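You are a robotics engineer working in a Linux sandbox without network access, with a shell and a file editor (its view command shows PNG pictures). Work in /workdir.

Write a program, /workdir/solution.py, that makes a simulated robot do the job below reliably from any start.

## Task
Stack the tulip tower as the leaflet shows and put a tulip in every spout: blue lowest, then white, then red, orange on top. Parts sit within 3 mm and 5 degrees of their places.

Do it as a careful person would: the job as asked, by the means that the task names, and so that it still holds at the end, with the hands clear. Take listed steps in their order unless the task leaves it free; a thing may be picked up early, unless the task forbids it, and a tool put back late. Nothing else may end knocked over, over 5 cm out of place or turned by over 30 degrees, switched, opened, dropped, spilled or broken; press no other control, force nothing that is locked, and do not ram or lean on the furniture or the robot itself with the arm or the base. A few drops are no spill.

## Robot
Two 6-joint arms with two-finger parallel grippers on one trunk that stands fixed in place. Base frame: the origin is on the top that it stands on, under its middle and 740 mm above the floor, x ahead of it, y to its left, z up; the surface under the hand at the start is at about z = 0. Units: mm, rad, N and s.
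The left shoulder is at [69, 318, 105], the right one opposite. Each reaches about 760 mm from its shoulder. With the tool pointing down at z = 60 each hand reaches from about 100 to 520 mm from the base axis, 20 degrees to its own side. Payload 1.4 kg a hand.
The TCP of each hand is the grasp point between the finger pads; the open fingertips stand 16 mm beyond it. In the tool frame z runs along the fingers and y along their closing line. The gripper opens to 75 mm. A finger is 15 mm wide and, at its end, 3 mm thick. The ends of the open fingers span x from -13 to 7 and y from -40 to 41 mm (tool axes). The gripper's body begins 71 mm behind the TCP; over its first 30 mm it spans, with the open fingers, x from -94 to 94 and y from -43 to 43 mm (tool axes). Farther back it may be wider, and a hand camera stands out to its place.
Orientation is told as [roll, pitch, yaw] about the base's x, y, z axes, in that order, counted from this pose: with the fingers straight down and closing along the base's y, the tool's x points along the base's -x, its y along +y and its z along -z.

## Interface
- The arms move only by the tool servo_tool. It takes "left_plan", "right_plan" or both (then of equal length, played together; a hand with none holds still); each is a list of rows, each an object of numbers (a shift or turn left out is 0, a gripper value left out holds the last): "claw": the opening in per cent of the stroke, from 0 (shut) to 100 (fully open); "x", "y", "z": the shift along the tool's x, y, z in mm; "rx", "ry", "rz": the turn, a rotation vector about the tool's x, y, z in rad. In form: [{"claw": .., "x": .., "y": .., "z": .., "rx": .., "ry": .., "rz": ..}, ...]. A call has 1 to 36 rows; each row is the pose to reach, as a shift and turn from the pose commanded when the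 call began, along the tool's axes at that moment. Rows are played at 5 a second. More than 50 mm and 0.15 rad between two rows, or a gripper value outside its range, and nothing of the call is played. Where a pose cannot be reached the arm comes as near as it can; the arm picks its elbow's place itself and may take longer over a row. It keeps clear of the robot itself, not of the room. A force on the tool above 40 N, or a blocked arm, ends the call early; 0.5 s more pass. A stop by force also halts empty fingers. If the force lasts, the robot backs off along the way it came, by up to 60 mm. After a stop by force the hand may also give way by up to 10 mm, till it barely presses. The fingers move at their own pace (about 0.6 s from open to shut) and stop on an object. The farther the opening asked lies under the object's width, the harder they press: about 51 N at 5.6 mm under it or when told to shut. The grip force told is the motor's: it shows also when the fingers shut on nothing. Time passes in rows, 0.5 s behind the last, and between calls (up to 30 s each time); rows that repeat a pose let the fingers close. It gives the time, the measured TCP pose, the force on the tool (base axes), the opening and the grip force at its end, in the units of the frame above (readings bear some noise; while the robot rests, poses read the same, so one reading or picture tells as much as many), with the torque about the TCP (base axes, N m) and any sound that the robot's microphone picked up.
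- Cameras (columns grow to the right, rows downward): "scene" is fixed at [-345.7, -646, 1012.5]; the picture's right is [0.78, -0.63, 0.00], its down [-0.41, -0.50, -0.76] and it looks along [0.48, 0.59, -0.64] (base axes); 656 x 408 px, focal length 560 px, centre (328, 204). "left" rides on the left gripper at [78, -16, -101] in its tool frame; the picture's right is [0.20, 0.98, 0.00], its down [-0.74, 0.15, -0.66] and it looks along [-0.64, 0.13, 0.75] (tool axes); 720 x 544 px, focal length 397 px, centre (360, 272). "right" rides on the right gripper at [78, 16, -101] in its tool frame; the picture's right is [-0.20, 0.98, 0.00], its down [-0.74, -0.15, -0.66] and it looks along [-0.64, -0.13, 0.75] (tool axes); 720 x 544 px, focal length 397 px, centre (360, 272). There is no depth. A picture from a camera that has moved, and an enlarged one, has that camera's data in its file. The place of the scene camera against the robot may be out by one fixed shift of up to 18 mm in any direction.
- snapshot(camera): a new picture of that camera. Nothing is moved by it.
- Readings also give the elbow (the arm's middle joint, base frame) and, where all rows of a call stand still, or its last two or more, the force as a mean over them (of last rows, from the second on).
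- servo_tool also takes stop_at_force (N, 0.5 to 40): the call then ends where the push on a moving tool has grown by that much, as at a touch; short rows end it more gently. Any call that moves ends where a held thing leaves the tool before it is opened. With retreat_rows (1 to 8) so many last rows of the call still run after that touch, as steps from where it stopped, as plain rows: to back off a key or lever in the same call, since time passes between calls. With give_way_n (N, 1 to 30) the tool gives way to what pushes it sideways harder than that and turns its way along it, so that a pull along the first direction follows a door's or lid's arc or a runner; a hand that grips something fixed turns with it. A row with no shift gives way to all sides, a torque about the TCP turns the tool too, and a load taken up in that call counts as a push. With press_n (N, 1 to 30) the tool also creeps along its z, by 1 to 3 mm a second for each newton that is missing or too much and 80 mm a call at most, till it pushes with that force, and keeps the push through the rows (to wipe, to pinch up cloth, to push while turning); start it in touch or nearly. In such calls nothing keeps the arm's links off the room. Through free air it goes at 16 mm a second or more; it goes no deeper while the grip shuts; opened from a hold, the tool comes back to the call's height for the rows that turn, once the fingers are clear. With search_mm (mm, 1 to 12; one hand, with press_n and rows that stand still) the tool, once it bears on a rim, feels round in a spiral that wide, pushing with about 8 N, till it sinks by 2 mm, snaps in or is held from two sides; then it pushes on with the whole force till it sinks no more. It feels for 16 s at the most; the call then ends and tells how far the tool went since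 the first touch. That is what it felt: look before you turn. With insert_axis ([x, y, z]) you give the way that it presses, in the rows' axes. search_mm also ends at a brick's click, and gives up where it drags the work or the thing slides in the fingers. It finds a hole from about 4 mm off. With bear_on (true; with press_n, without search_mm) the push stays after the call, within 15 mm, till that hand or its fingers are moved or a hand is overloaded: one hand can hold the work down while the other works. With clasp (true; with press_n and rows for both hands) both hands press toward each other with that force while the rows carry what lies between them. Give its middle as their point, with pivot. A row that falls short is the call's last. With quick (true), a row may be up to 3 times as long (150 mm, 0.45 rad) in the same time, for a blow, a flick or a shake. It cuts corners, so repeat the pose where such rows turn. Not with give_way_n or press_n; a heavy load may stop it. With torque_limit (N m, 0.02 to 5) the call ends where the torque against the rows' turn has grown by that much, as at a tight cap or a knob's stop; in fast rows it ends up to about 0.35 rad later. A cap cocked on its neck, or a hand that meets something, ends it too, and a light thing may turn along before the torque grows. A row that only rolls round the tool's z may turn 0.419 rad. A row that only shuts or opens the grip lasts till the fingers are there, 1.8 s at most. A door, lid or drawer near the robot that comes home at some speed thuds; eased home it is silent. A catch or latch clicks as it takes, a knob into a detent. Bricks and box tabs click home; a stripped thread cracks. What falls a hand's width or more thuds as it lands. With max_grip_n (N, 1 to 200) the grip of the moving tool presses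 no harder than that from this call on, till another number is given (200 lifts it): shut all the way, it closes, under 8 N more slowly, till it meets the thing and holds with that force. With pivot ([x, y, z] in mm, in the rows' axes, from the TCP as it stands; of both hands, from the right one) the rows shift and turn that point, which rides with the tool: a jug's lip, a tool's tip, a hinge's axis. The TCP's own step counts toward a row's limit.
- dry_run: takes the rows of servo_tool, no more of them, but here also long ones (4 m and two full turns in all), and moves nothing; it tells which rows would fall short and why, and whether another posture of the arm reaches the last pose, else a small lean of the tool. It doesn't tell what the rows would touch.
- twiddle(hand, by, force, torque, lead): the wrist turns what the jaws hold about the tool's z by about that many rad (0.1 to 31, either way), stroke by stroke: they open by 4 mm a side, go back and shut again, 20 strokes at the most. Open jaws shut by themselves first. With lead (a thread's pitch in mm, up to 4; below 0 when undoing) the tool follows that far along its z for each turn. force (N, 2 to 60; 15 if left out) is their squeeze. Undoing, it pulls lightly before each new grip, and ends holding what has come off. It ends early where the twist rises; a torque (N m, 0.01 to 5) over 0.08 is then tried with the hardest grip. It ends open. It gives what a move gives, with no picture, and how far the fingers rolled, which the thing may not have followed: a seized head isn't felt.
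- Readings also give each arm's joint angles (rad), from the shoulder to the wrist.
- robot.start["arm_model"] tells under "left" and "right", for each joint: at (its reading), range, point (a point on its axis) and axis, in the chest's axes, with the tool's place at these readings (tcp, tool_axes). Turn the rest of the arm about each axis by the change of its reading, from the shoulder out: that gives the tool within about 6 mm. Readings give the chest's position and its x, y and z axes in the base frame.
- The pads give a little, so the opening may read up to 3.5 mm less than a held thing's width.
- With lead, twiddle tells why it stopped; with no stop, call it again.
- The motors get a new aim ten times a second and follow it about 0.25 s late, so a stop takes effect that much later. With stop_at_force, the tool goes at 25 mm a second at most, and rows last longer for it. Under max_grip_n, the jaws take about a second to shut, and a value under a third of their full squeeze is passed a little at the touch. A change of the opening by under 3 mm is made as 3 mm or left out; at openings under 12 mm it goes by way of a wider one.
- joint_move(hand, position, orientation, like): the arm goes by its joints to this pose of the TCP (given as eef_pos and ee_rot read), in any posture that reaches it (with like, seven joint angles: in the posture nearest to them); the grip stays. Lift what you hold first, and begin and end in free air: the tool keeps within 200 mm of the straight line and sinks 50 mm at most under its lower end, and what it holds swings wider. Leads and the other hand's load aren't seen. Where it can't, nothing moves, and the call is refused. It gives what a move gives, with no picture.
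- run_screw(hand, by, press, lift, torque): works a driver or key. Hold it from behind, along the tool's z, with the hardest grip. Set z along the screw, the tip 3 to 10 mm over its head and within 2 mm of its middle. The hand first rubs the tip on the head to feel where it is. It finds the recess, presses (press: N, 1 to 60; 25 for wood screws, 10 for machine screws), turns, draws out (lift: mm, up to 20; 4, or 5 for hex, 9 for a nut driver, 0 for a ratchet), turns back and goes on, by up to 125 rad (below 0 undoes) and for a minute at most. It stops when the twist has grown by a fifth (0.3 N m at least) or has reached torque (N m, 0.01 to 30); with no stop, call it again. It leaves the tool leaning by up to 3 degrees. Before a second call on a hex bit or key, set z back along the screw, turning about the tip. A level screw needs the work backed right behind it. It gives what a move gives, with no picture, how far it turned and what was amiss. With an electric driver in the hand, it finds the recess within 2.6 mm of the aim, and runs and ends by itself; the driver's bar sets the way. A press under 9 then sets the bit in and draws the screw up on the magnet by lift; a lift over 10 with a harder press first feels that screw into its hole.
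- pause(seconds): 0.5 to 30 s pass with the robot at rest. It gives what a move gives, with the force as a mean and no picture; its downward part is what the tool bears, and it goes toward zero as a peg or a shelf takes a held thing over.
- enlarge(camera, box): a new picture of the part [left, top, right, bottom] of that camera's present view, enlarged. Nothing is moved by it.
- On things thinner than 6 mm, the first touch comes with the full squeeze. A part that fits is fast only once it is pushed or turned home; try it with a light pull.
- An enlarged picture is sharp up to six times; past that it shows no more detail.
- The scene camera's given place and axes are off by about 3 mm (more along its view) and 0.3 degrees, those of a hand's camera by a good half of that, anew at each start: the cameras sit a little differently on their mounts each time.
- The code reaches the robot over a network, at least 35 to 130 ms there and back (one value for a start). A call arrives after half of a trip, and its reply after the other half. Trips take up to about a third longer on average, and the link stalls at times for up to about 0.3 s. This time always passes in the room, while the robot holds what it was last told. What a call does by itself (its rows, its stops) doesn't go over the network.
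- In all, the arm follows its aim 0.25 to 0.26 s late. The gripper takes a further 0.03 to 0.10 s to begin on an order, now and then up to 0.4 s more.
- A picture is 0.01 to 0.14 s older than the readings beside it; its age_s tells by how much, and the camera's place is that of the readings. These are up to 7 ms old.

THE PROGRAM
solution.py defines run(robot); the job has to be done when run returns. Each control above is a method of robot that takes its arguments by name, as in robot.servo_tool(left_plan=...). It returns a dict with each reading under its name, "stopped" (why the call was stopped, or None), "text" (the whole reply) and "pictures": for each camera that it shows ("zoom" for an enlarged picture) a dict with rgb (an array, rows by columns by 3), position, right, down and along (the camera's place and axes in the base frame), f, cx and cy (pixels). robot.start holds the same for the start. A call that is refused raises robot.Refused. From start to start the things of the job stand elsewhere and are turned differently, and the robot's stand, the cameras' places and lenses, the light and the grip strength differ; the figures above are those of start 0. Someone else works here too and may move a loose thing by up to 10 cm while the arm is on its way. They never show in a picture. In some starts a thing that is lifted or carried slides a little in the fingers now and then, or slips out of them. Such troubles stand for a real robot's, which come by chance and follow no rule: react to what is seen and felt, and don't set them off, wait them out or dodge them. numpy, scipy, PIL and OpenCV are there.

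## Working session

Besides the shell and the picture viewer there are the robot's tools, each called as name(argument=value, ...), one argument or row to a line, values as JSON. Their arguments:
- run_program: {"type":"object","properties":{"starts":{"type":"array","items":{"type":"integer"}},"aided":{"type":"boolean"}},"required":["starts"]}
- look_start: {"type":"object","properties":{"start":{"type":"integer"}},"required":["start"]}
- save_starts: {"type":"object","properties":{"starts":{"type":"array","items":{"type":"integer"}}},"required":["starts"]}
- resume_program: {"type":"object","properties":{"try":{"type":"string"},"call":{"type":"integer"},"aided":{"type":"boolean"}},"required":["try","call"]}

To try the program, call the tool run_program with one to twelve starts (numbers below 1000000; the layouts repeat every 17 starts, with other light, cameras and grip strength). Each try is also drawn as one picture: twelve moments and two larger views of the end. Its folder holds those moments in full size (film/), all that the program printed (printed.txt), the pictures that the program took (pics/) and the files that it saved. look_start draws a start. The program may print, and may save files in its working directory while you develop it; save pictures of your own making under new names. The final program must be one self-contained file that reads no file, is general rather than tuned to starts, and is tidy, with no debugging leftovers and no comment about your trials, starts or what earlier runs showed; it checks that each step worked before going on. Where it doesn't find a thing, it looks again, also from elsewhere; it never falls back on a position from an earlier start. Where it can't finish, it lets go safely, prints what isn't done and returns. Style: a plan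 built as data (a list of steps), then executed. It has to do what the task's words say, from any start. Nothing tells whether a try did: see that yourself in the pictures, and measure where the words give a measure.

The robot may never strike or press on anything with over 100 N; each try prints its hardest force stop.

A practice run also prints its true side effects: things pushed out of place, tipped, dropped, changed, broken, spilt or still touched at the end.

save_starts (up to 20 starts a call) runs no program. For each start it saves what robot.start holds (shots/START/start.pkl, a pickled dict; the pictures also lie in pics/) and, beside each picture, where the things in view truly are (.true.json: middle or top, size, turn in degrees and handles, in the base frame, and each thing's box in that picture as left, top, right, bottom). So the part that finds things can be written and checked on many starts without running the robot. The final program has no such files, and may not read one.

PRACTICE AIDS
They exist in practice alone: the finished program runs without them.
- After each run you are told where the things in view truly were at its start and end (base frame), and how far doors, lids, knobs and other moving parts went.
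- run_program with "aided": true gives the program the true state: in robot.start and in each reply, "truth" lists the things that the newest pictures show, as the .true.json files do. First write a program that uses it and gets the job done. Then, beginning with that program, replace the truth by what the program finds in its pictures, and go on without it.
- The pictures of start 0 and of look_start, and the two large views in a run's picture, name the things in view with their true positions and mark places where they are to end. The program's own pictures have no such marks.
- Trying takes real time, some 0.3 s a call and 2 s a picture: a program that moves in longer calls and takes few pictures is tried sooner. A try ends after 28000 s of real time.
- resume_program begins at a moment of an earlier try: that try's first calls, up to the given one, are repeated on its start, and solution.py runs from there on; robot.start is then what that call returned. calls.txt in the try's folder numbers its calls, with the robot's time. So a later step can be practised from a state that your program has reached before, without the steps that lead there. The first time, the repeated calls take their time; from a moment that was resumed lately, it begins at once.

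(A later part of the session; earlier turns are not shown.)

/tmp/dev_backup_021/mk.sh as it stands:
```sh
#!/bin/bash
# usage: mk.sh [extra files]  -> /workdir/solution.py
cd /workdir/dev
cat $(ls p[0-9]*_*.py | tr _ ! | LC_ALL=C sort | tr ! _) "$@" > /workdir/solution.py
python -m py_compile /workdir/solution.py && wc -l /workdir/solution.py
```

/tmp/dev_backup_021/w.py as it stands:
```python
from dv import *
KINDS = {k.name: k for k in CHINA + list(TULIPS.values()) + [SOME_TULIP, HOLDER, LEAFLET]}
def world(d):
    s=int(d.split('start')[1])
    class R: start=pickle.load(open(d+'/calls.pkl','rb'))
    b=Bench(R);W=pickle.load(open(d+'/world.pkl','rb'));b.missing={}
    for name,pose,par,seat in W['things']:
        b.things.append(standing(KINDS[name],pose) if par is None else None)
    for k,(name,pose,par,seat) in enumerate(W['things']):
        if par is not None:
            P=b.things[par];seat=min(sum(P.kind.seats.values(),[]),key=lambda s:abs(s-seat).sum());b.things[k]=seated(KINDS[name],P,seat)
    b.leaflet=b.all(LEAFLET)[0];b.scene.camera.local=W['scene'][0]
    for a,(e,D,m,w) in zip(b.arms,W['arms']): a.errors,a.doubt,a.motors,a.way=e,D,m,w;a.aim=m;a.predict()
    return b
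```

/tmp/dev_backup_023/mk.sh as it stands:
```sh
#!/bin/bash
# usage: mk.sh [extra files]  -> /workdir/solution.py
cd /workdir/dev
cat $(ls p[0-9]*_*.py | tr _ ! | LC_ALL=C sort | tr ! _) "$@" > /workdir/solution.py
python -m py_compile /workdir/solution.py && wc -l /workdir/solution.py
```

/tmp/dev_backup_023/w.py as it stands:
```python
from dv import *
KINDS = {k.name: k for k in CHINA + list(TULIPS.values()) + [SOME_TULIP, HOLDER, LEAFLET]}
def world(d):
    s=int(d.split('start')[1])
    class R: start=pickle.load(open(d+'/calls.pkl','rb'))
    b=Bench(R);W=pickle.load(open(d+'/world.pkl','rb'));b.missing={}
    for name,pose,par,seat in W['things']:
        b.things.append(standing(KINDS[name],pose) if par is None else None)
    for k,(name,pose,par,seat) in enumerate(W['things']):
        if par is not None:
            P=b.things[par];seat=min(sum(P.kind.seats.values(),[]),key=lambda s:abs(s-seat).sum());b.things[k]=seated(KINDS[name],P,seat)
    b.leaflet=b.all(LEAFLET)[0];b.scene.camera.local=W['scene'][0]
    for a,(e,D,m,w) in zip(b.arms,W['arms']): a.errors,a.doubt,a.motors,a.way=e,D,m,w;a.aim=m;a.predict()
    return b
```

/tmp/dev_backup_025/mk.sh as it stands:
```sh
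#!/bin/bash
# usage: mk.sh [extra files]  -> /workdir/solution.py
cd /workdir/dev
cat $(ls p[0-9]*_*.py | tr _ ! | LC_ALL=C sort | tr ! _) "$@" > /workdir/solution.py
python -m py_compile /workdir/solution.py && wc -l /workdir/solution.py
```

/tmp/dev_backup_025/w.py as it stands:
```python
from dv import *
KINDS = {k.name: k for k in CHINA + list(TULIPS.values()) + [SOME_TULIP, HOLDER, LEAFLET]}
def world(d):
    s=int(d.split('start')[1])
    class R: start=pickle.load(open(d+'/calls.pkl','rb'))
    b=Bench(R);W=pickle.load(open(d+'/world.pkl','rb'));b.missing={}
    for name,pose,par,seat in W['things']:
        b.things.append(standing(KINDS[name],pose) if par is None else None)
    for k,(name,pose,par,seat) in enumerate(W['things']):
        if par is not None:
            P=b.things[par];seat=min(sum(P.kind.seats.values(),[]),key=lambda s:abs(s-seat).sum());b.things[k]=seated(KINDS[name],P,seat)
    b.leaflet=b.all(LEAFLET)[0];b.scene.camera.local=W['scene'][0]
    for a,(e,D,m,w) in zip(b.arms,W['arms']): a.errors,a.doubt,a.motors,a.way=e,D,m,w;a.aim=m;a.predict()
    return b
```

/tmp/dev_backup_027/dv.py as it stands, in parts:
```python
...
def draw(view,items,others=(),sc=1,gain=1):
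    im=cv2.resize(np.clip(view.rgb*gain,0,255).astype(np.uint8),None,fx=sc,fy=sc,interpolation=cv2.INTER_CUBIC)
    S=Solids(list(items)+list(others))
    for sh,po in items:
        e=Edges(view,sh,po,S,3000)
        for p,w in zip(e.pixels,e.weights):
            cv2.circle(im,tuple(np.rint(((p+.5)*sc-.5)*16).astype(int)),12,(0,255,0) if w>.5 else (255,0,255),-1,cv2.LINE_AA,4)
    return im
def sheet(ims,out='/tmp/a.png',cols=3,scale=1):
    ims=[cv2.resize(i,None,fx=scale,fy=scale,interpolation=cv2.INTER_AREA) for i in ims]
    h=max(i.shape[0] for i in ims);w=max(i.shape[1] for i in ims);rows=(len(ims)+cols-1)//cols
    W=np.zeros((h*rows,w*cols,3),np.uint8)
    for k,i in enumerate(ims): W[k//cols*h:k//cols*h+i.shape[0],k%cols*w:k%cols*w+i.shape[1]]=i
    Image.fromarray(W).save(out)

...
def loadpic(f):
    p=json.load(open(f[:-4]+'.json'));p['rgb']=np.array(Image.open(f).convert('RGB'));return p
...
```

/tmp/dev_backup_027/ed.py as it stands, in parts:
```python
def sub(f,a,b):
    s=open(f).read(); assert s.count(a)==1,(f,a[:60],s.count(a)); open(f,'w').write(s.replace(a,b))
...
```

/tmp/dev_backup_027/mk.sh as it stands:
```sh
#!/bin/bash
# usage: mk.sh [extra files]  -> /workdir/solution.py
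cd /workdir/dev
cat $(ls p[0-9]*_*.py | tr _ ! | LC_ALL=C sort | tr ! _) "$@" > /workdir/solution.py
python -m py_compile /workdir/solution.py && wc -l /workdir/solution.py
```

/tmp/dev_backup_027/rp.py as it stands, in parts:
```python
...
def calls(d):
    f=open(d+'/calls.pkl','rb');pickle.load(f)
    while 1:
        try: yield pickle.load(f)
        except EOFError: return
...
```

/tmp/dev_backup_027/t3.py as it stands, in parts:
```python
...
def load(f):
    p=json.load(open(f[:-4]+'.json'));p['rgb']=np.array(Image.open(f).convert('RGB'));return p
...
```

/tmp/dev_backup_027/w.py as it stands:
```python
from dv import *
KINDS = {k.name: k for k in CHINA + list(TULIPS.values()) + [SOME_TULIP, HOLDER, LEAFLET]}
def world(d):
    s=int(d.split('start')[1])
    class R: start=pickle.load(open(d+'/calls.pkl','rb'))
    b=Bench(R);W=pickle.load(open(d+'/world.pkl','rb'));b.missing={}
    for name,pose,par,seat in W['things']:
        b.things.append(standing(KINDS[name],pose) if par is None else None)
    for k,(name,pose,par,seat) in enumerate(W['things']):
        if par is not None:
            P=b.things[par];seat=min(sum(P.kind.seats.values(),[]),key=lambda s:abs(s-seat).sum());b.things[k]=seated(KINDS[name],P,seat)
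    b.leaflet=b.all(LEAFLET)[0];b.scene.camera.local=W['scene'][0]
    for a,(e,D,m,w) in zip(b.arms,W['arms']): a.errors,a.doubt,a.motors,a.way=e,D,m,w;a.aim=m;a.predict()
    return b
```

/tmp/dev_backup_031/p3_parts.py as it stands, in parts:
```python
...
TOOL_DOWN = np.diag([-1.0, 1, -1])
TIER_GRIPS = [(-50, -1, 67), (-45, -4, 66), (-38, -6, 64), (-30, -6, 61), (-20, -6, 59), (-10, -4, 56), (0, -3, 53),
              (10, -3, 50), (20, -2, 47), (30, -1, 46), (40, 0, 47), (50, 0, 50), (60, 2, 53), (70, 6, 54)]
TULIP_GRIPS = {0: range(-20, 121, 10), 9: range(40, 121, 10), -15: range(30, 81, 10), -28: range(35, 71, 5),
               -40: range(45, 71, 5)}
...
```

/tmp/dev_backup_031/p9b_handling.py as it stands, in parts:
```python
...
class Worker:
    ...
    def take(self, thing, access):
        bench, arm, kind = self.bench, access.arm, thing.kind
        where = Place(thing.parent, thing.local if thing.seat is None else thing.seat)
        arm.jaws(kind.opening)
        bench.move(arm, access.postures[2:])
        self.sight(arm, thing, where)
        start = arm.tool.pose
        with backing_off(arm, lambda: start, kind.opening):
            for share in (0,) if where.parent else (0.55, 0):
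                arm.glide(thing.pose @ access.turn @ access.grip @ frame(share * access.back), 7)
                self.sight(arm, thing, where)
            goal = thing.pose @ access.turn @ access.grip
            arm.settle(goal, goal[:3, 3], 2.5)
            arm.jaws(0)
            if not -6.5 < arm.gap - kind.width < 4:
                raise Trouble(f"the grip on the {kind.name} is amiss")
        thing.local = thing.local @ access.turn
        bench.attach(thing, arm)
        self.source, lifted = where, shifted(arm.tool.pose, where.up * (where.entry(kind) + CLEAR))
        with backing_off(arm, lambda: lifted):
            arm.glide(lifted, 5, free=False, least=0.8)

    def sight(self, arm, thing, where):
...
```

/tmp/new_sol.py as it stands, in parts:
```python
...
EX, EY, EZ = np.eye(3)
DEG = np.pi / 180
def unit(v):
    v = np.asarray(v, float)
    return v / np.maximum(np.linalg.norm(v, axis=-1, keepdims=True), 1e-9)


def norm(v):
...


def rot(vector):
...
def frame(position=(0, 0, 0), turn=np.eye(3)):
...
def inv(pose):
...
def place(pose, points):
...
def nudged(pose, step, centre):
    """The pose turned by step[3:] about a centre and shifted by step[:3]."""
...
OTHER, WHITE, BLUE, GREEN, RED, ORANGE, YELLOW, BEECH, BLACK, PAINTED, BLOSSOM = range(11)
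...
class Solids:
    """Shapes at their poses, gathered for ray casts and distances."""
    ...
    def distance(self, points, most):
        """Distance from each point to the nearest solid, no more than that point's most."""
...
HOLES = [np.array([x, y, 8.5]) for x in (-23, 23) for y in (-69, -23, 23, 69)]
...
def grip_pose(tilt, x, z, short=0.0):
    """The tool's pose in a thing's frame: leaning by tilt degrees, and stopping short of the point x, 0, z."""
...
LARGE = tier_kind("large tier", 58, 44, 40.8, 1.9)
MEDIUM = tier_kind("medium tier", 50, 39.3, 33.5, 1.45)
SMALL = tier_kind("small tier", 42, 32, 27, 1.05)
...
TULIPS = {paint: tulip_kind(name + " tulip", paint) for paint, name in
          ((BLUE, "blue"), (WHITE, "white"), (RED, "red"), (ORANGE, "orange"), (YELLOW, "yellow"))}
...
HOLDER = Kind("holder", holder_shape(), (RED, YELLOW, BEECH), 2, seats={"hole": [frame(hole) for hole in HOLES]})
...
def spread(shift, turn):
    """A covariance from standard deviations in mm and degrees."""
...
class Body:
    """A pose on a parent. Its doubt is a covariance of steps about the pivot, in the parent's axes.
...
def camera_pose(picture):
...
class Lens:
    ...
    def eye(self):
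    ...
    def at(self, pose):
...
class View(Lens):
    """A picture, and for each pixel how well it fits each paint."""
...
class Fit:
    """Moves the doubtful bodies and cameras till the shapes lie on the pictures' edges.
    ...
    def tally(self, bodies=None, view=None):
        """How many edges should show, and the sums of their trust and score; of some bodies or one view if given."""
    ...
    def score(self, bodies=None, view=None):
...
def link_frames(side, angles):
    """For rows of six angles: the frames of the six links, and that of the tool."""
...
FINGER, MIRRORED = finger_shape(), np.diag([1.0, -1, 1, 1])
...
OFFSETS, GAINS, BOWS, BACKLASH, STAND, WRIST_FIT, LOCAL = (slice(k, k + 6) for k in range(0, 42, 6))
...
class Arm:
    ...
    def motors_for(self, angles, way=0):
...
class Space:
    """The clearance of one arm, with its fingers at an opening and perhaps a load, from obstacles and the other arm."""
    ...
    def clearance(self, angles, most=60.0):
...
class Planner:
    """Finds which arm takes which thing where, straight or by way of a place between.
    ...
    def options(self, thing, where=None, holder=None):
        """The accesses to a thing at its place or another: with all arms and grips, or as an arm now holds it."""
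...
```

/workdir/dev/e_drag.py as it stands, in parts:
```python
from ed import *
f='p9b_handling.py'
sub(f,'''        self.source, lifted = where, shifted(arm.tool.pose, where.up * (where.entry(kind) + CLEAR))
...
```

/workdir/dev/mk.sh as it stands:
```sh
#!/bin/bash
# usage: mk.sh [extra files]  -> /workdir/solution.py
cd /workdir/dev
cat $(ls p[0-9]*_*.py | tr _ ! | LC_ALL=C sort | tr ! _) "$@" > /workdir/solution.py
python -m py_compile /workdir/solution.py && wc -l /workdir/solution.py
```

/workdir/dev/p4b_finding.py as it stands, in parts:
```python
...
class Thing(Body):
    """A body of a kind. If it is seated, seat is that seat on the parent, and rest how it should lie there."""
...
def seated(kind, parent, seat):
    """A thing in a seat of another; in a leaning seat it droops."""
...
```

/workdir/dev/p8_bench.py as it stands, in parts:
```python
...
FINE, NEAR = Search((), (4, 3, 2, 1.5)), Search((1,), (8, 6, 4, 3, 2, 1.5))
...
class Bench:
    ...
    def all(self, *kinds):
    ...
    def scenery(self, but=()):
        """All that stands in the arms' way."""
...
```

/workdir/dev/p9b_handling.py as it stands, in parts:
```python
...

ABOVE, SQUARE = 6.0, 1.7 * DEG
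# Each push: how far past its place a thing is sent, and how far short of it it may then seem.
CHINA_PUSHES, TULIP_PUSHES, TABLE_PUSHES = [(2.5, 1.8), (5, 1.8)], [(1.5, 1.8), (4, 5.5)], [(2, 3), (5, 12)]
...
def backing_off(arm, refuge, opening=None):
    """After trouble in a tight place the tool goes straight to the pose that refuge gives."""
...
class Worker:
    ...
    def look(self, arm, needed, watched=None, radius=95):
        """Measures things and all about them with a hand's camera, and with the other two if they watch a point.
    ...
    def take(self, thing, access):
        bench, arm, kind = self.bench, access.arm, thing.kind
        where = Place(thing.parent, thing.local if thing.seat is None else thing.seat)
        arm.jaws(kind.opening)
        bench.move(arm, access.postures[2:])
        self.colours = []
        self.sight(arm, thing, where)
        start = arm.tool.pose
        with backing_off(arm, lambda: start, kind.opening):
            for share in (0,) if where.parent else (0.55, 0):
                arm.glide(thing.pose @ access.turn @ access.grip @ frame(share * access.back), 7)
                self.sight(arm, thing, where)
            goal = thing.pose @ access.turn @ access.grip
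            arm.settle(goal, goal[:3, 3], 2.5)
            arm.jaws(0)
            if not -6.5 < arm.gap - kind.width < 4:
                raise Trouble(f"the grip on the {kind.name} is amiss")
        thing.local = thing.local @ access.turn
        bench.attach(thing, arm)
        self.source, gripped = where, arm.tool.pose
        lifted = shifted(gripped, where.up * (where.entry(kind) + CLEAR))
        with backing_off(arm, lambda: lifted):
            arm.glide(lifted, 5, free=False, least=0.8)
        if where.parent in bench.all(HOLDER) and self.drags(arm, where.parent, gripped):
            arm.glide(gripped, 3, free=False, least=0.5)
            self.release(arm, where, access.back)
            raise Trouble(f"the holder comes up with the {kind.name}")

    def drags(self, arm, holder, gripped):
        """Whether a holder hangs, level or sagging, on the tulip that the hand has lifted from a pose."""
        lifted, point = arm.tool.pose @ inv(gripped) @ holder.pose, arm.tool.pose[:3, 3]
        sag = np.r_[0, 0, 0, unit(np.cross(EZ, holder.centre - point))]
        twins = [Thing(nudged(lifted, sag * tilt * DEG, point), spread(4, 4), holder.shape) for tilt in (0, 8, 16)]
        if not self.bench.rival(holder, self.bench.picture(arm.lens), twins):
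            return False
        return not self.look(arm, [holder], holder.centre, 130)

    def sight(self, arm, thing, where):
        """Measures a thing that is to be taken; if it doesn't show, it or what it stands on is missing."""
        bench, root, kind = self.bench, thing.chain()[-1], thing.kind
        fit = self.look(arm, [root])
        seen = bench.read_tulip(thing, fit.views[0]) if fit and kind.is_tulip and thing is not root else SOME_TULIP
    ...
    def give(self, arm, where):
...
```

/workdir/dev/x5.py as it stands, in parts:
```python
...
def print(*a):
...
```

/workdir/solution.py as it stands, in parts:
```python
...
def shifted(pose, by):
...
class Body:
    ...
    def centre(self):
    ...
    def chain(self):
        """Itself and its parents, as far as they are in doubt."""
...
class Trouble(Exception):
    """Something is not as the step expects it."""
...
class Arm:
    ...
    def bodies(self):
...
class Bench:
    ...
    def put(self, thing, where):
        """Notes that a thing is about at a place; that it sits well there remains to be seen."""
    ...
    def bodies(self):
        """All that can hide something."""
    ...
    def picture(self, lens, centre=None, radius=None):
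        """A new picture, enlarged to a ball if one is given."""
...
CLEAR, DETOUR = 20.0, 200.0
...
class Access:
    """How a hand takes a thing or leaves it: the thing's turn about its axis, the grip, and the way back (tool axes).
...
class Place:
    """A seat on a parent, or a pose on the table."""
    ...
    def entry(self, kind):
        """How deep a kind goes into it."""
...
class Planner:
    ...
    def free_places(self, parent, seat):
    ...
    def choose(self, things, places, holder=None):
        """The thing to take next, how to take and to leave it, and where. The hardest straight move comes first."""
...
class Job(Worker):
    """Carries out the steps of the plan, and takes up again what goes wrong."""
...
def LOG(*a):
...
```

run_program(
  starts=[313],
)

```text
start 313: the program ran to its end; ended at 439 s after 177 calls; force stops 0; side effects: none; picture: runs/039_start313/film.png
truly, at the start (base frame, mm): large tower tier middle [193.0, 143.0, 29.0], turned -20.0 degrees; medium tower tier middle [229.0, 457.0, 29.0], turned 39.0 degrees; small tower tier middle [114.0, 457.0, 31.0], turned -137.0 degrees; tower spire middle [122.0, -141.0, 35.0], turned -133.0 degrees; blue wooden tulip middle [129.0, 626.0, 66.0], turned -97.0 degrees; blue wooden tulip middle [306.0, 10.0, 66.0], turned -91.0 degrees; blue wooden tulip middle [214.0, 569.0, 66.0], turned -97.0 degrees; blue wooden tulip middle [259.0, -35.0, 66.0], turned -91.0 degrees; white wooden tulip middle [169.0, 575.0, 66.0], turned -97.0 degrees; white wooden tulip middle [214.0, 12.0, 66.0], turned -91.0 degrees; white wooden tulip middle [266.0, 609.0, 66.0], turned -97.0 degrees; white wooden tulip middle [351.0, -36.0, 66.0], turned -91.0 degrees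; red wooden tulip middle [220.0, 615.0, 66.0], turned -97.0 degrees; red wooden tulip middle [208.0, -34.0, 66.0], turned -91.0 degrees; red wooden tulip middle [260.0, 563.0, 66.0], turned -97.0 degrees; red wooden tulip middle [260.0, 11.0, 66.0], turned -91.0 degrees
truly, at the end (base frame, mm): large tower tier middle [239.0, 299.0, 80.0], turned 0.0 degrees; medium tower tier middle [239.0, 300.0, 130.0], turned 0.0 degrees; small tower tier middle [114.0, 457.0, 31.0], turned -137.0 degrees; tower spire middle [122.0, -141.0, 35.0], turned -133.0 degrees; blue wooden tulip middle [129.0, 626.0, 66.0], turned -97.0 degrees; blue wooden tulip middle [306.0, 10.0, 66.0], turned -91.0 degrees; blue wooden tulip middle [214.0, 569.0, 66.0], turned -97.0 degrees; blue wooden tulip middle [259.0, -35.0, 66.0], turned -91.0 degrees; white wooden tulip middle [169.0, 575.0, 66.0], turned -97.0 degrees; white wooden tulip middle [214.0, 12.0, 66.0], turned -91.0 degrees; white wooden tulip middle [266.0, 609.0, 66.0], turned -97.0 degrees; white wooden tulip middle [351.0, -36.0, 66.0], turned -91.0 degrees; red wooden tulip middle [220.0, 615.0, 66.0], turned -97.0 degrees; red wooden tulip middle [208.0, -34.0, 66.0], turned -91.0 degrees; red wooden tulip middle [260.0, 563.0, 66.0], turned -97.0 degrees; red wooden tulip middle [260.0, 11.0, 66.0], turned -91.0 degrees
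Trying again, as the left arm stopped: it fell short.
Trying again, as the left arm stopped: it fell short.
Not done: small tier in every top of the medium tier.
Not done: spire in every top of the small tier.
Not done: blue tulip in every spout of the large tier.
Not done: white tulip in every spout of the medium tier.
Not done: red tulip in every spout of the small tier.
Not done: orange tulip in every spout of the spire.
```

```bash
cd /workdir/runs/039_start313; grep -v "^  fit\|recognise" dev.log | cut -c1-420 | tail -70
```

```text
READ 13 calls ['whi', 'yel', 'blu', 'red', 'ora', 'blu', 'red', 'whi']
ITEM large tier left 10 1+1 plinth call 93 cpu 133 real 403
   misfit [ 0.9 26.4  0.6]
   misfit [ 2.  13.9  0.5]
   misfit [ 0.9 -0.1  0.3]
   after arm large tier [ 0.9 -0.3  0.1]
ITEM medium tier left 30 1+0 large tier call 124 cpu 154 real 519
   misfit [ 1.1 26.9  0.2]
   misfit [ 0.9 14.5  0.4]
   misfit [ 0.9 -0.4  0.4]
   after arm medium tier [ 0.8 -0.7  0.1]
ITEM small tier left -45 17+11 None call 152 cpu 179 real 624
SHORT time_s: 405.9
left_eef_pos: [94.9, 434.0, 66.6]
left_ee_rot: [-0.016, -0.04, 0.777]
left_wrist_force: [-0.3, 0.6, 1.2]
left_ft_torque: [-0.04, 0.06, 0.0]
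left_finger_gap: 61.5
left_gripper_force: 0.2
left_joint angles: [-1.216, -0.38, 0.0, 2.358, 1.136, 1.539, -0.44]
left_elbow: [33.1, 227.0, 350.0]
left hand out of reach, approached as far as the arm can: row 8 (row 8: the arm would meet the robot's body; short by 7.0 mm and 0.0 rad)
right_eef_pos: [198.4, -169.1, 189.6]
right_ee_rot: [0.789, -0.658, 0.59]
right_wrist_force: [-1.2, 0.6, -0.6]
right_ft_torque: [-0.01, 0.01, -0.02]
right_finger_gap: 75.1
right_gripper_force: 0.2
right_joint angles: [0.07, -0.384, 0.0, 2.063, 1.424, 0.592, -0.782]
right_elbow: [-19.2, -304.8, 350.1]
left joints allow a turn about the tool's z of: [0.524, 0.0]
chest position: [0.1, -0.1, 105.0]
chest axes: [[1.0, 0.0, 0.0], [0.0, 1.0, 0.0], [0.0, 0.0, 1.0]] 
 aim [1.218, -0.373, 0.807, 1.11, -0.031, 0.438] 
 motors [1.218, -0.381, 0.787, 1.136, -0.032, 0.441] 
 limits [[-3.019, -1.536, -1.536, -1.536, -1.536, -2.059], [2.583, 2.059, 1.484, 1.536, 1.536, 2.059]]
TROUBLE 164 Trying again, as the left arm stopped: it fell short.
ITEM small tier left -45 24+20 None call 164 cpu 183 real 661
SHORT time_s: 427.6
left_eef_pos: [95.1, 432.5, 67.1]
left_ee_rot: [-0.019, -0.03, 0.773]
left_wrist_force: [-1.5, 0.8, 1.8]
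left_ft_torque: [0.0, 0.01, -0.01]
left_finger_gap: 61.5
left_gripper_force: 0.0
left_joint angles: [-1.213, -0.377, 0.0, 2.354, 1.145, 1.539, -0.44]
left_elbow: [33.0, 227.9, 350.0]
left hand out of reach, approached as far as the arm can: row 8 (row 8: the arm would meet the robot's body; short by 8.0 mm and 0.0 rad)
right_eef_pos: [392.5, -333.5, 181.6]
right_ee_rot: [-0.752, -0.667, 1.705]
right_wrist_force: [2.2, -0.2, -0.4]
right_ft_torque: [0.0, -0.03, 0.01]
right_finger_gap: 75.1
right_gripper_force: 0.0
right_joint angles: [-0.375, -0.271, 0.0, 2.056, 0.777, 0.756, -1.552]
right_elbow: [12.8, -281.1, 359.0]
left joints allow a turn about the tool's z of: [0.524, 0.0]
chest position: [0.1, -0.1, 105.0]
chest axes: [[1.0, 0.0, 0.0], [0.0, 1.0, 0.0], [0.0, 0.0, 1.0]] 
 aim [1.211, -0.371, 0.811, 1.11, -0.03, 0.436] 
 motors [1.212, -0.377, 0.784, 1.145, -0.03, 0.439] 
 limits [[-3.019, -1.536, -1.536, -1.536, -1.536, -2.059], [2.583, 2.059, 1.484, 1.536, 1.536, 2.059]]
TROUBLE 175 Trying again, as the left arm stopped: it fell short.
TROUBLE 177 Not done: small tier in every top of the medium tier.
Not done: spire in every top of the small tier.
Not done: blue tulip in every spout of the large tier.
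Not done: white tulip in every spout of the medium tier.
Not done: red tulip in every spout of the small tier.
Not done: orange tulip in every spout of the spire.
END cpu 186 real 691
```

```bash
cd /workdir/dev; export OMP_NUM_THREADS=1 OPENBLAS_NUM_THREADS=1; sed -n 120,170p p9_grasps.py; tail -32 ../runs/039_start313/dev.log | grep "fit" | cut -c1-200; grep -B1 -A6 "ITEM small" ../runs/039_start313/dev.log | cut -c1-200 | head -20; cat > r1.py <<'E'
from w import *
import shutil
d='../runs/039_start313'
W=pickle.load(open(d+'/end.pkl','rb'))
for n,p,par,s in W['things']:
    if 'tier' in n or n in('plinth','spire'): print(n,p[:3,3],p[:3,2],np.degrees(np.arctan2(p[1,0],p[0,0])))
for e,D,m,w in W['arms']: print(e[OFFSETS]/DEG,e[STAND],e[WRIST_FIT])
E
python r1.py; sed -n 1,50p p5_kinematics.py
```

```text
        return [Place(parent, pose) for pose in parent.kind.seats[seat] if not any(pose is other for other in taken)]

    def stopovers(self, thing):
        """Sets of places where a thing can wait, the better set first: empty holes for a tulip, and the bare table."""
        bench, shape = self.bench, thing.shape
        if thing.kind.is_tulip:
            yield [hole for holder in bench.all(HOLDER) for hole in self.free_places(holder, "hole")]
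        for room in (40, 15):
            spots = bench.rng.uniform((140, -450, 0), (520, 620, 0), (300, 3))
            room += shape.reach
            spots = spots[Solids(bench.scenery([thing])).distance(spots + 20 * EZ, np.full(len(spots), room)) >= room]
            yield [Place(None, frame(spot, rot(EZ * bench.rng.uniform(0, 2 * np.pi))) @ thing.kind.rests[0])
                   for spot in spots[:50]]

    def choose(self, things, places, holder=None):
        """The thing to take next, how to take and to leave it, and where. The hardest straight move comes first."""
        takes = [[Access(holder, 0)] if holder else self.options(thing) for thing in things]
        gives = [self.options(things[0], goal, holder) for goal in places]
        costs = np.array([[min(cheapest(take, give)[0], DETOUR) for give in gives] for take in takes])
        straight = [(t, p) for t, p in zip(*linear_sum_assignment(costs)) if costs[t, p] < DETOUR]
        if not straight:
            return self.detour(things, places, self, holder)
        t, p = max(straight, key=lambda pair: cheapest(takes[pair[0]], gives[pair[1]])[2].cost)
        return things[t], *cheapest(takes[t], gives[p])[1:], places[p]

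    def shelve(self, holder):
        """The same for setting down what an arm holds at any stopover."""
        for stops in self.stopovers(holder.load):
            moves = [(holder.load, Access(holder, 0), *self.options(holder.load, stop, holder), stop) for stop in stops]
            if any(move[2].cost < np.inf for move in moves):
                return min(moves, key=lambda move: move[2].cost)
        raise Trouble(f"there is no place to set down the {holder.load.kind.name}")

    def detour(self, things, places, later, holder=None):
        """The same for a move to a stopover, from which a later planner can go on to one of the places."""
        takes = [[Access(holder, 0)] if holder else self.options(thing) for thing in things]
        onward = [later.options(things[0], goal) for goal in places]
        for stops in self.stopovers(things[0]):
            detours = [(np.inf,)]
            for stop in stops:
                there = later.options(things[0], stop)
                rest = min(cheapest(there, give)[0] for give in onward)
                if rest < np.inf:
                    there = self.options(things[0], stop, holder)
                    for thing, take in zip(things, takes):
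                        cost, first, second = cheapest(take, there)
                        detours.append((cost + rest, thing, first, second, stop))
            best = min(detours, key=lambda detour: detour[0])
            if best[0] < np.inf:
                return best[1:]
        raise Trouble(f"no arm can bring the {things[0].kind.name} to its place")
   after arm medium tier [ 0.8 -0.7  0.1]
ITEM small tier left -45 17+11 None call 152 cpu 179 real 624
  fit 48 call 158 l:0.86/677 | small:0.72/83 | small [-1.   1.  -0.1] [ 0.  -0.   0.1] 0.5s 
  fit 49 call 160 l:0.83/432 | small:0.69/91 0.3s 
SHORT time_s: 405.9
left_eef_pos: [94.9, 434.0, 66.6]
left_ee_rot: [-0.016, -0.04, 0.777]
left_wrist_force: [-0.3, 0.6, 1.2]
--
TROUBLE 164 Trying again, as the left arm stopped: it fell short.
ITEM small tier left -45 24+20 None call 164 cpu 183 real 661
  fit 50 call 169 l:0.85/675 | small:0.72/83 0.3s 
  fit 51 call 171 l:0.82/447 | small:0.68/83 0.4s 
SHORT time_s: 427.6
left_eef_pos: [95.1, 432.5, 67.1]
left_ee_rot: [-0.019, -0.03, 0.773]
left_wrist_force: [-1.5, 0.8, 1.8]
medium tier [237.68 308.3  100.39] [ 0. -0.  1.] 90.09431240775332
large tier [237.68 308.35  50.19] [ 0. -0.  1.] 90.09431240775332
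plinth [237.67 308.39  -1.01] [ 0. -0.  1.] 90.09431240775332
spire [ 121.5  -129.98    0.22] [-0.  0.  1.] 46.73193216071777
small tier [126.34 478.35   9.98] [-0.53 -0.5   0.69] -136.5760838754133
[-0.43  0.04  0.78 -0.34  1.97  0.46] [-1.97  6.57 -2.36 -0.   -0.01  0.  ] [-3.07  0.7   3.86 -0.    0.   -0.  ]
[-0.38 -0.56  0.54 -1.9   0.28  0.64] [-10.52  11.43  -2.19  -0.    -0.01  -0.  ] [-0.03 -1.63  0.22 -0.   -0.    0.  ]


# ---------------------------------------------------------------- the arms' build

SIDES = {"left": 1, "right": -1}
JOINTS = [0, 1, 3, 4, 5, 6]
SHOULDER = np.array([60, 300, 105.0])
UPPER_ARM, FOREARM, WRIST = 264.0, np.array([245, 0, 60.0]), 74.0
LINK_STEPS = np.array([(0, 0, 0), (20, 0, 0), (0, 0, UPPER_ARM), FOREARM, (WRIST, 0, 0), (0, 0, 0)])
LINK_AXES = [2, 1, 1, 1, 2, 0]
TOOL = frame((166.3, 0, -44), rot(EY * np.pi / 2))
JOINT_ZERO = np.array([0, 0, np.pi / 2, 0, np.pi / 2, 0])


def joint_signs(side):
    """From the joint readings to angles about the links' own axes."""
    return np.array([-side, 1, 1, 1, side, -side])


def link_frames(side, angles):
    """For rows of six angles: the frames of the six links, and that of the tool."""
    angles = np.atleast_2d(angles)
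    pose, frames = frame(SHOULDER * [1, side, 1]), []
    for k, axis in enumerate(LINK_AXES):
        i, j = (axis + 1) % 3, (axis + 2) % 3
        step = np.tile(frame(LINK_STEPS[k]), (len(angles), 1, 1))
        step[:, i, i] = step[:, j, j] = np.cos(angles[:, k])
        step[:, j, i], step[:, i, j] = np.sin(angles[:, k]), -np.sin(angles[:, k])
        pose = pose @ step
        frames.append(pose)
    return np.stack(frames + [pose @ TOOL], 1)


def link_angles(side, poses):
    """The elbow-up angles for rows of tool poses; NaN where out of reach."""
    wrist = np.reshape(poses, (-1, 4, 4)) @ inv(TOOL)
    x, y, z = (wrist[:, :3, 3] - SHOULDER * [1, side, 1]).T
    swing = np.arctan2(y, x)
    turn = rot(-swing[:, None] * EZ) @ wrist[:, :3, :3]
    pitch, yaw = np.arctan2(-turn[:, 2, 0], turn[:, 0, 0]), np.arcsin(np.clip(turn[:, 1, 0], -1, 1))
    roll = np.arctan2(-turn[:, 1, 2], turn[:, 1, 1])
    out, up = np.hypot(x, y) - LINK_STEPS[1, 0] - WRIST * np.cos(pitch), z + WRIST * np.sin(pitch)
    length = norm(FOREARM)
    cos = (out ** 2 + up ** 2 - UPPER_ARM ** 2 - length ** 2) / (2 * UPPER_ARM * length)
    bend = np.arccos(np.where(abs(cos) <= 1, cos, np.nan))
    shoulder = np.arctan2(out, up) - np.arctan2(length * np.sin(bend), UPPER_ARM + length * np.cos(bend))
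    elbow = bend + np.arctan2(FOREARM[2], FOREARM[0]) - np.pi / 2
    return np.stack([swing, shoulder, elbow, pitch - shoulder - elbow, yaw, roll], 1)
```

```bash
cd /workdir/dev; export OMP_NUM_THREADS=1 OPENBLAS_NUM_THREADS=1; cat > r2.py <<'E'
from w import *
import shutil,os
os.makedirs('/tmp/w_start313',exist_ok=True);shutil.copy('../runs/039_start313/end.pkl','/tmp/w_start313/world.pkl');shutil.copy('../runs/039_start313/calls.pkl','/tmp/w_start313/calls.pkl')
b=world('/tmp/w_start313');t=b.all(SMALL)[0];arm=b.arms[0]
for kind in (LARGE,MEDIUM,SMALL):
  S=Solids([(kind.shape,np.eye(4))])
  for row in [(-45,-4,66),(-45,4,66),(-45,8,66),(-45,8,65),(-50,-1,67),(-50,9,67)]:
    g=grip_pose(*row);out=[]
    for op in (kind.width+1,kind.opening):
        pts=[]
        for c in FINGER.corners:
            w=np.random.default_rng(0).dirichlet(np.ones(len(c))*.25,3000);pts.append(w@c)
        P=place(g@frame(EY*op/2),np.concatenate(pts));far=P[(abs(P[:,0])>kind.width/2+1)|(P[:,1]>kind.width/2+4)]
        out.append(S.distance(far,np.full(len(far),20.)).min())
    xs,zs=np.meshgrid(np.arange(-60,8,.5),np.arange(-40,16.1,.5));back=np.interp(zs,[-36,-17,16],[-53,-35,-4]);Q=place(g,np.c_[xs[xs>=back],0*xs[xs>=back],zs[xs>=back]])
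    ins=(abs(Q[:,0])<kind.width/2)&(Q[:,2]<58)
    print(kind.name,row,np.round(out,1),'area',ins.sum()/4,'centre',Q[ins].mean(0))
SMALL.grips=[(grip_pose(*r),9) for r in [(-45,-4,66),(-45,4,66),(-45,8,66),(-50,-1,67),(-50,9,67)]]
p=Planner(b)
for a in p.options(t)[:5]:
    print(a.cost, None if a.postures is None else (a.postures[0],Space(arm,b.scenery([t]),SMALL.opening).clearance(a.postures[:1]),link_frames(1,arm.motors_for(a.postures[0]))[0,6,:3,3]))
E
python r2.py
cat > r3.py <<'E'
from w import *
d='../runs/038_start314/pics/'
def view(n): p=loadpic(d+n);return View('left',p,Body(camera_pose(p),spread(0.5,0.1),pivot=np.zeros(3)))
v0,v1=view('576_left.png'),view('581_left.png')
best=None
# true holder: holes of red tulips at 291,452 and 262,510
for yaw in (-109,71):
  for dx in range(-20,21,10):
   for dy in range(-20,21,10):
    for dz in (-12,0,12):
      h=Thing(frame((240+dx,496+dy,dz),rot(EZ*yaw*DEG)),spread(6,4),HOLDER.shape,kind=HOLDER)
      ts=[seated(TULIPS[c],h,min(HOLDER.seats['hole'],key=lambda s:norm((frame((240,496,0),rot(EZ*yaw*DEG))@s)[:2,3]-xy))) for c,xy in ((RED,(291,452)),(RED,(262,510)))]
      f=Fit([(v0.at(v0.pose),[h]+ts)],[],NEAR);s=f.score()
      if not best or s>best[0]: best=(s,h.pose,f.score([h]),f.tally([h]))
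  break
print(best)
pose=best[1];sheet([draw(v0,[(HOLDER.shape,pose)]),draw(v1,[(HOLDER.shape,v1.pose@inv(v0.pose)@pose)])],cols=2)
pickle.dump(pose,open('/tmp/hp.pkl','wb'))
E
timeout 100 python r3.py
```

```text
(np.float64(0.810622433070817), array([[ -0.32,   0.95,   0.04, 226.68],
       [ -0.95,  -0.32,  -0.07, 502.81],
       [ -0.06,  -0.06,   1.  ,   8.38],
       [  0.  ,   0.  ,   0.  ,   1.  ]]), np.float64(0.7301443582680278), array([107.3 ,  55.88,  84.19]))
Traceback (most recent call last):
  File "/workdir/dev/r2.py", line 4, in <module>
    b=world('/tmp/w_start313');t=b.all(SMALL)[0];arm=b.arms[0]
  File "/workdir/dev/w.py", line 11, in world
    P=b.things[par];seat=min(sum(P.kind.seats.values(),[]),key=lambda s:abs(s-seat).sum());b.things[k]=seated(KINDS[name],P,seat)
                                 ^^^^^^
AttributeError: 'NoneType' object has no attribute 'kind'
```

View /tmp/a.png

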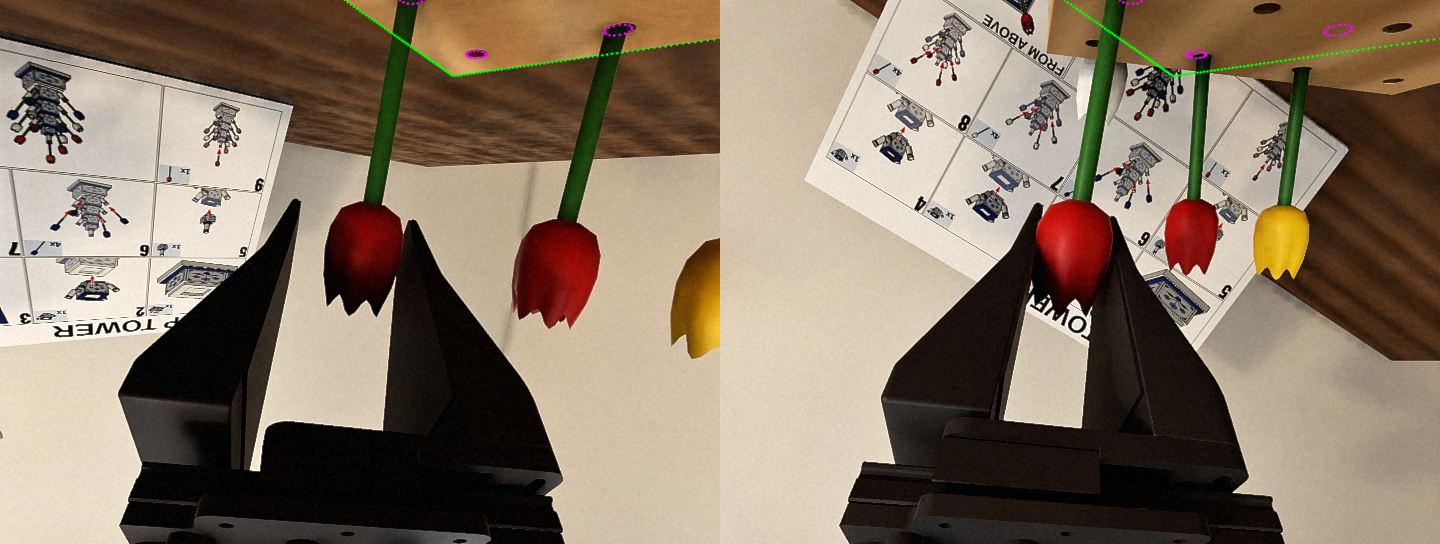

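```bash
cd /workdir/dev; export OMP_NUM_THREADS=1 OPENBLAS_NUM_THREADS=1; grep -n "PLAIN =\|PLAIN," p4_vision.py | head -3
sed -i "s/^b=world.*/W=pickle.load(open('\/tmp\/w_start313\/world.pkl','rb'));W['things']=[(n,p,None,s) for n,p,_,s in W['things']];pickle.dump(W,open('\/tmp\/w_start313\/world.pkl','wb'));b=world('\/tmp\/w_start313');t=b.all(SMALL)[0];arm=b.arms[0]/" r2.py; python r2.py > /tmp/r2.txt 2>&1 &
cat > r4.py <<'E'
from w import *
import glob
d='../runs/038_start314/pics/'
def view(f): p=loadpic(f);return View('left',p,Body(camera_pose(p),spread(0.5,0.1),pivot=np.zeros(3)))
v0=view(d+'576_left.png');pose=pickle.load(open('/tmp/hp.pkl','rb'))
hole=min(HOLES,key=lambda h:norm(place(pose,h)[:2]-(291,452)))
def test(v):
    M=v.pose@inv(v0.pose);lifted=M@pose;point=place(lifted,hole+95*EZ);up=lifted[:3,2]
    sag=unit(np.cross(up,place(lifted,HOLDER.shape.middle)-point));out=[]
    for tilt,swing in itertools.product((0,12),(-45,-30,-15,0,15,30,45)):
        t=Thing(nudged(lifted,np.r_[0,0,0,(sag*tilt+up*swing)*DEG],point),spread(4,5),HOLDER.shape)
        f=Fit([(v.at(v.pose),[t])],[],NEAR);out.append((round(f.score(),2),int(f.tally()[0]),tilt,swing))
    return max(out)
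t=time.process_time()
for n in('581_left.png','584_left.png'): print(n,test(view(d+n)))
print(time.process_time()-t)
fs=sorted(glob.glob(d+'[2-4]*_left.png'))[::2][:25]+sorted(glob.glob('../runs/038_start309/pics/[3-6]*_left.png'))[::3][:25]
print(sorted([test(view(f))[:2]+(f[-25:],) for f in fs])[::-1][:14])
E
timeout 100 python r4.py; wait; cat /tmp/r2.txt
```

```text
5:PLAIN = 0.42
581_left.png (np.float64(0.69), 156, 0, -45)
584_left.png (np.float64(0.71), 159, 0, -45)
1.649853295
[(np.float64(0.51), 118, 'tart314/pics/461_left.png'), (np.float64(0.46), 100, 'tart314/pics/313_left.png'), (np.float64(0.38), 141, 'tart309/pics/640_left.png'), (np.float64(0.33), 131, 'tart314/pics/240_left.png'), (np.float64(0.29), 133, 'tart314/pics/471_left.png'), (np.float64(0.29), 131, 'tart314/pics/483_left.png'), (np.float64(0.28), 151, 'tart314/pics/322_left.png'), (np.float64(0.28), 139, 'tart314/pics/494_left.png'), (np.float64(0.27), 132, 'tart309/pics/500_left.png'), (np.float64(0.27), 130, 'tart314/pics/221_left.png'), (np.float64(0.26), 82, 'tart309/pics/456_left.png'), (np.float64(0.25), 174, 'tart309/pics/422_left.png'), (np.float64(0.25), 151, 'tart314/pics/211_left.png'), (np.float64(0.25), 142, 'tart314/pics/248_left.png')]
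large tier (-45, -4, 66) [1.4 2.5] area 251.25 centre [ 5.6   0.   55.32]
large tier (-45, 4, 66) [0.9 2.1] area 210.75 centre [ 9.88  0.   55.27]
large tier (-45, 8, 66) [0.9 2.2] area 190.25 centre [12.04  0.   55.26]
large tier (-45, 8, 65) [0.9 1.4] area 229.0 centre [11.81  0.   54.82]
large tier (-50, -1, 67) [0.9 0.9] area 225.75 centre [ 9.59  0.   55.28]
large tier (-50, 9, 67) [0.8 0.7] area 162.5 centre [13.98  0.   55.45]
medium tier (-45, -4, 66) [0.9 2.5] area 232.0 centre [ 3.82  0.   55.29]
medium tier (-45, 4, 66) [0.9 2.3] area 190.25 centre [ 8.04  0.   55.26]
medium tier (-45, 8, 66) [0.8 2.5] area 169.5 centre [10.19  0.   55.24]
medium tier (-45, 8, 65) [0.8 1.7] area 204.25 centre [ 9.96  0.   54.81]
medium tier (-50, -1, 67) [0.6 0.5] area 200.0 centre [ 7.35  0.   55.35]
medium tier (-50, 9, 67) [0.8 1.3] area 139.25 centre [11.81  0.   55.51]
small tier (-45, -4, 66) [0.9 2.2] area 210.75 centre [ 1.88  0.   55.27]
small tier (-45, 4, 66) [0.8 2.5] area 169.5 centre [ 6.19  0.   55.24]
small tier (-45, 8, 66) [0.9 2.1] area 146.5 centre [ 8.19  0.   55.23]
small tier (-45, 8, 65) [0.9 1.3] area 176.75 centre [ 7.93  0.   54.8 ]
small tier (-50, -1, 67) [0.8 0.6] area 175.25 centre [ 5.15  0.   55.41]
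small tier (-50, 9, 67) [0.8 1.5] area 116.75 centre [ 9.65  0.   55.58]
15.773297681610758 (array([ 1.2 , -0.37,  0.82,  1.1 ,  0.  ,  0.45]), array([4.39]), array([ 95.5 , 432.69,  59.43]))
17.126193343590447 (array([ 1.19, -0.36,  0.79,  1.12,  0.  ,  0.43]), array([8.89]), array([ 99.53, 436.41,  65.25]))
17.899340598504047 (array([ 1.18, -0.35,  0.77,  1.13,  0.  ,  0.43]), array([11.97]), array([101.54, 438.27,  68.16]))
inf None
inf None
```

```bash
cd /workdir/dev; export OMP_NUM_THREADS=1 OPENBLAS_NUM_THREADS=1; cp /tmp/bak38/p9b_handling.py .; cat > e_drag2.py <<'E'
from ed import *
f='p9b_handling.py'
sub(f,'ABOVE, SQUARE = 6.0, 1.7 * DEG\n','ABOVE, SQUARE, BEYOND_DOUBT = 6.0, 1.7 * DEG, 0.55\n')
sub(f,'''        self.source, lifted = where, shifted(arm.tool.pose, where.up * (where.entry(kind) + CLEAR))
        with backing_off(arm, lambda: lifted):
            arm.glide(lifted, 5, free=False, least=0.8)
''','''        self.source, gripped = where, arm.tool.pose
        lifted = shifted(gripped, where.up * (where.entry(kind) + CLEAR))
        with backing_off(arm, lambda: lifted):
            arm.glide(lifted, 5, free=False, least=0.8)
        if where.parent in bench.all(HOLDER) and self.drags(arm, where.parent, gripped):
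            bench.put(thing, where)
            thing.seat = where.seat
            with backing_off(arm, lambda: start, kind.opening):
                arm.glide(gripped, 3, free=False, least=0.5)
                raise Trouble(f"the holder comes up with the {kind.name}")

    def drags(self, arm, holder, gripped):
        """Whether a holder hangs on the tulip that the hand has lifted from a pose; it may sag and swing there."""
        lifted, point = arm.tool.pose @ inv(gripped) @ holder.pose, arm.load.centre
        view, sag = self.bench.picture(arm.lens), unit(np.cross(EZ, holder.centre - point))
        others = [body for body in self.bench.bodies() if holder not in body.chain()]
        for tilt, swing in itertools.product((0, 12), range(-45, 46, 15)):
            pose = nudged(lifted, np.r_[0, 0, 0, (sag * tilt + EZ * swing) * DEG], point)
            if Fit([(view.at(view.pose), [Thing(pose, spread(4, 5), holder.shape)])], others, NEAR).score() > BEYOND_DOUBT:
                return not self.look(arm, [holder], holder.centre, 130)
        return False
''')
sub(f,'''            pose = nudged(lifted, np.r_[0, 0, 0, (sag * tilt + EZ * swing) * DEG], point)
            if Fit([(view.at(view.pose), [Thing(pose, spread(4, 5), holder.shape)])], others, NEAR).score() > BEYOND_DOUBT:
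''','''            step = np.r_[0, 0, 0, (sag * tilt + EZ * swing) * DEG]
            twin = Thing(nudged(lifted, step, point), spread(4, 5), holder.shape)
            if Fit([(view.at(view.pose), [twin])], others, NEAR).score() > BEYOND_DOUBT:
''')
sub('p3_parts.py','''TIER_GRIPS = [(-50, -1, 67), (-45, -4, 66), (-38, -6, 64), (-30, -6, 61), (-20, -6, 59), (-10, -4, 56), (0, -3, 53),
              (10, -3, 50), (20, -2, 47), (30, -1, 46), (40, 0, 47), (50, 0, 50), (60, 2, 53), (70, 6, 54)]
''','''TIER_GRIPS = [(-50, -1, 67), (-45, -4, 66), (-45, 8, 66), (-38, -6, 64), (-30, -6, 61), (-20, -6, 59), (-10, -4, 56),
              (0, -3, 53), (10, -3, 50), (20, -2, 47), (30, -1, 46), (40, 0, 47), (50, 0, 50), (60, 2, 53), (70, 6, 54)]
''')
E
PYTHONPATH=. python e_drag2.py; ./mk.sh; awk 'length>120' ../solution.py
cat > r5.py <<'E'
from w import *
# run take() offline with stub motions, on the real jam picture and on a picture without a hanging holder
d='../runs/038_start314/pics/'
b=world('/tmp/w_start313');b.surveyed=True
W=pickle.load(open('../runs/039_start313/world.pkl','rb'));b=world('../runs/039_start313');b.surveyed=True
job=Job(b);arm=b.arms[0]
holder=max(b.all(HOLDER),key=lambda h:h.centre[1]);hp=pickle.load(open('/tmp/hp.pkl','rb'));p0=loadpic(d+'576_left.png')
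hole=min(HOLES,key=lambda h:norm(place(hp,h)[:2]-(291,452)))
for name in ('581_left.png','500_left.png'):
    tul=min([t for t in b.things if t.parent is holder],key=lambda t:norm(t.seat[:3,3]-hole))
    cam=holder.pose@inv(hp)@camera_pose(p0);tool=cam@inv(arm.camera.local)
    acc=Access(arm,0,np.eye(4),inv(tul.pose)@tool,np.array([0,0,-45.]),np.zeros((3,6)))
    pic=loadpic(d+name if name[1]=='8' else '../runs/038_start309/pics/'+name)
    log=[]
    def glide(pose,*a,**k): arm.tool.local=pose;log.append(('glide',pose[:3,3].round().tolist()))
    def jaws(o): arm.gap=o or 22;log.append(('jaws',o))
    arm.glide,arm.jaws,arm.settle=glide,jaws,lambda *a:0
    b.move=lambda *a:glide(tool@frame((0,0,-45)));job.sight=lambda *a:None
    b.picture=lambda lens,*a:View(lens.name,pic,lens.camera)
    job.look=lambda *a:log.append('look')
    t=time.process_time()
    try: job.take(tul,acc);print('taken',arm.load.kind.name)
    except Trouble as e: print('TROUBLE',e,arm.load,tul.parent is holder,tul in b.things,len(job.planner.free_places(holder,'hole')))
    print(log,time.process_time()-t)
b=world('/tmp/w_start313');t=b.all(SMALL)[0];arm=b.arms[0];p=Planner(b);med=b.all(MEDIUM)[0]
for k in range(3):
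    t0=time.process_time();th,take,give,where=p.choose([t],[Place(med,MEDIUM.seats['top'][0])]);print(take.cost,give.cost,take.grip[:3,3],where.pose[:3,3],time.process_time()-t0);arm.sore.append(take.postures[0])
E
timeout 200 python r5.py
```

```text
2376 /workdir/solution.py
TROUBLE the holder comes up with the blue tulip None True True 1
[('jaws', 38), ('glide', [147.0, 662.0, 131.0]), ('glide', [117.0, 637.0, 107.0]), ('jaws', 0), ('glide', [118.0, 637.0, 151.0]), 'look', ('glide', [117.0, 637.0, 107.0]), ('jaws', 38), ('glide', [147.0, 662.0, 131.0])] 0.18727189200000005
taken blue tulip
[('jaws', 38), ('glide', [147.0, 662.0, 131.0]), ('glide', [117.0, 637.0, 107.0]), ('jaws', 0), ('glide', [118.0, 637.0, 151.0])] 1.19777281
15.773297681610758 11.669736900763079 [-4.  0. 66.] [212.11 165.04   0.  ] 5.460095668999999
23.773297681610757 19.142515619624344 [-4.  0. 66.] [462.18 -99.15   0.  ] 2.519664538999999
65.21193607166066 13.943768857348577 [ 8.  0. 66.] [ 328.71 -182.27    0.  ] 4.794379616000002
```

```bash
cd /workdir/dev; ./mk.sh; grep -c "pickle\|LOG(\|dev.log" ../solution.py; grep -n "^PATIENCE" ../solution.py; md5sum ../solution.py; cp ../solution.py /tmp/final_candidate_4.py; mkdir -p /tmp/bak40; cp p*_*.py /tmp/bak40/
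```

```text
2376 /workdir/solution.py
0
2246:PATIENCE, ROUNDS, CRAMPED = 10, 3, 9.0
e854744e96c9d97791180476ccbf0564  ../solution.py
```

save_starts(
  starts=[315,316,317,318,319,320,321,322,323,324,325,326,327,328,329,330],
)

```text
shots/315: start.pkl, pics/000_scene.true.json, pics/000_right.true.json, pics/000_left.true.json
start 316: the simulator could not run this start; take another
shots/317: start.pkl, pics/000_scene.true.json, pics/000_right.true.json, pics/000_left.true.json
shots/318: start.pkl, pics/000_scene.true.json, pics/000_right.true.json, pics/000_left.true.json
shots/319: start.pkl, pics/000_scene.true.json, pics/000_right.true.json, pics/000_left.true.json
start 320: the simulator could not run this start; take another
shots/321: start.pkl, pics/000_scene.true.json, pics/000_right.true.json, pics/000_left.true.json
shots/322: start.pkl, pics/000_scene.true.json, pics/000_right.true.json, pics/000_left.true.json
shots/323: start.pkl, pics/000_scene.true.json, pics/000_right.true.json, pics/000_left.true.json
shots/324: start.pkl, pics/000_scene.true.json, pics/000_right.true.json, pics/000_left.true.json
shots/325: start.pkl, pics/000_scene.true.json, pics/000_right.true.json, pics/000_left.true.json
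shots/326: start.pkl, pics/000_scene.true.json, pics/000_right.true.json, pics/000_left.true.json
shots/327: start.pkl, pics/000_scene.true.json, pics/000_right.true.json, pics/000_left.true.json
shots/328: start.pkl, pics/000_scene.true.json, pics/000_right.true.json, pics/000_left.true.json
shots/329: start.pkl, pics/000_scene.true.json, pics/000_right.true.json, pics/000_left.true.json
shots/330: start.pkl, pics/000_scene.true.json, pics/000_right.true.json, pics/000_left.true.json
```

```bash
ls /workdir/shots | sort -n | tail -16 | xargs; pgrep -af python
```

```text
67 84 315 317 318 319 321 322 323 324 325 326 327 328 329 330
```

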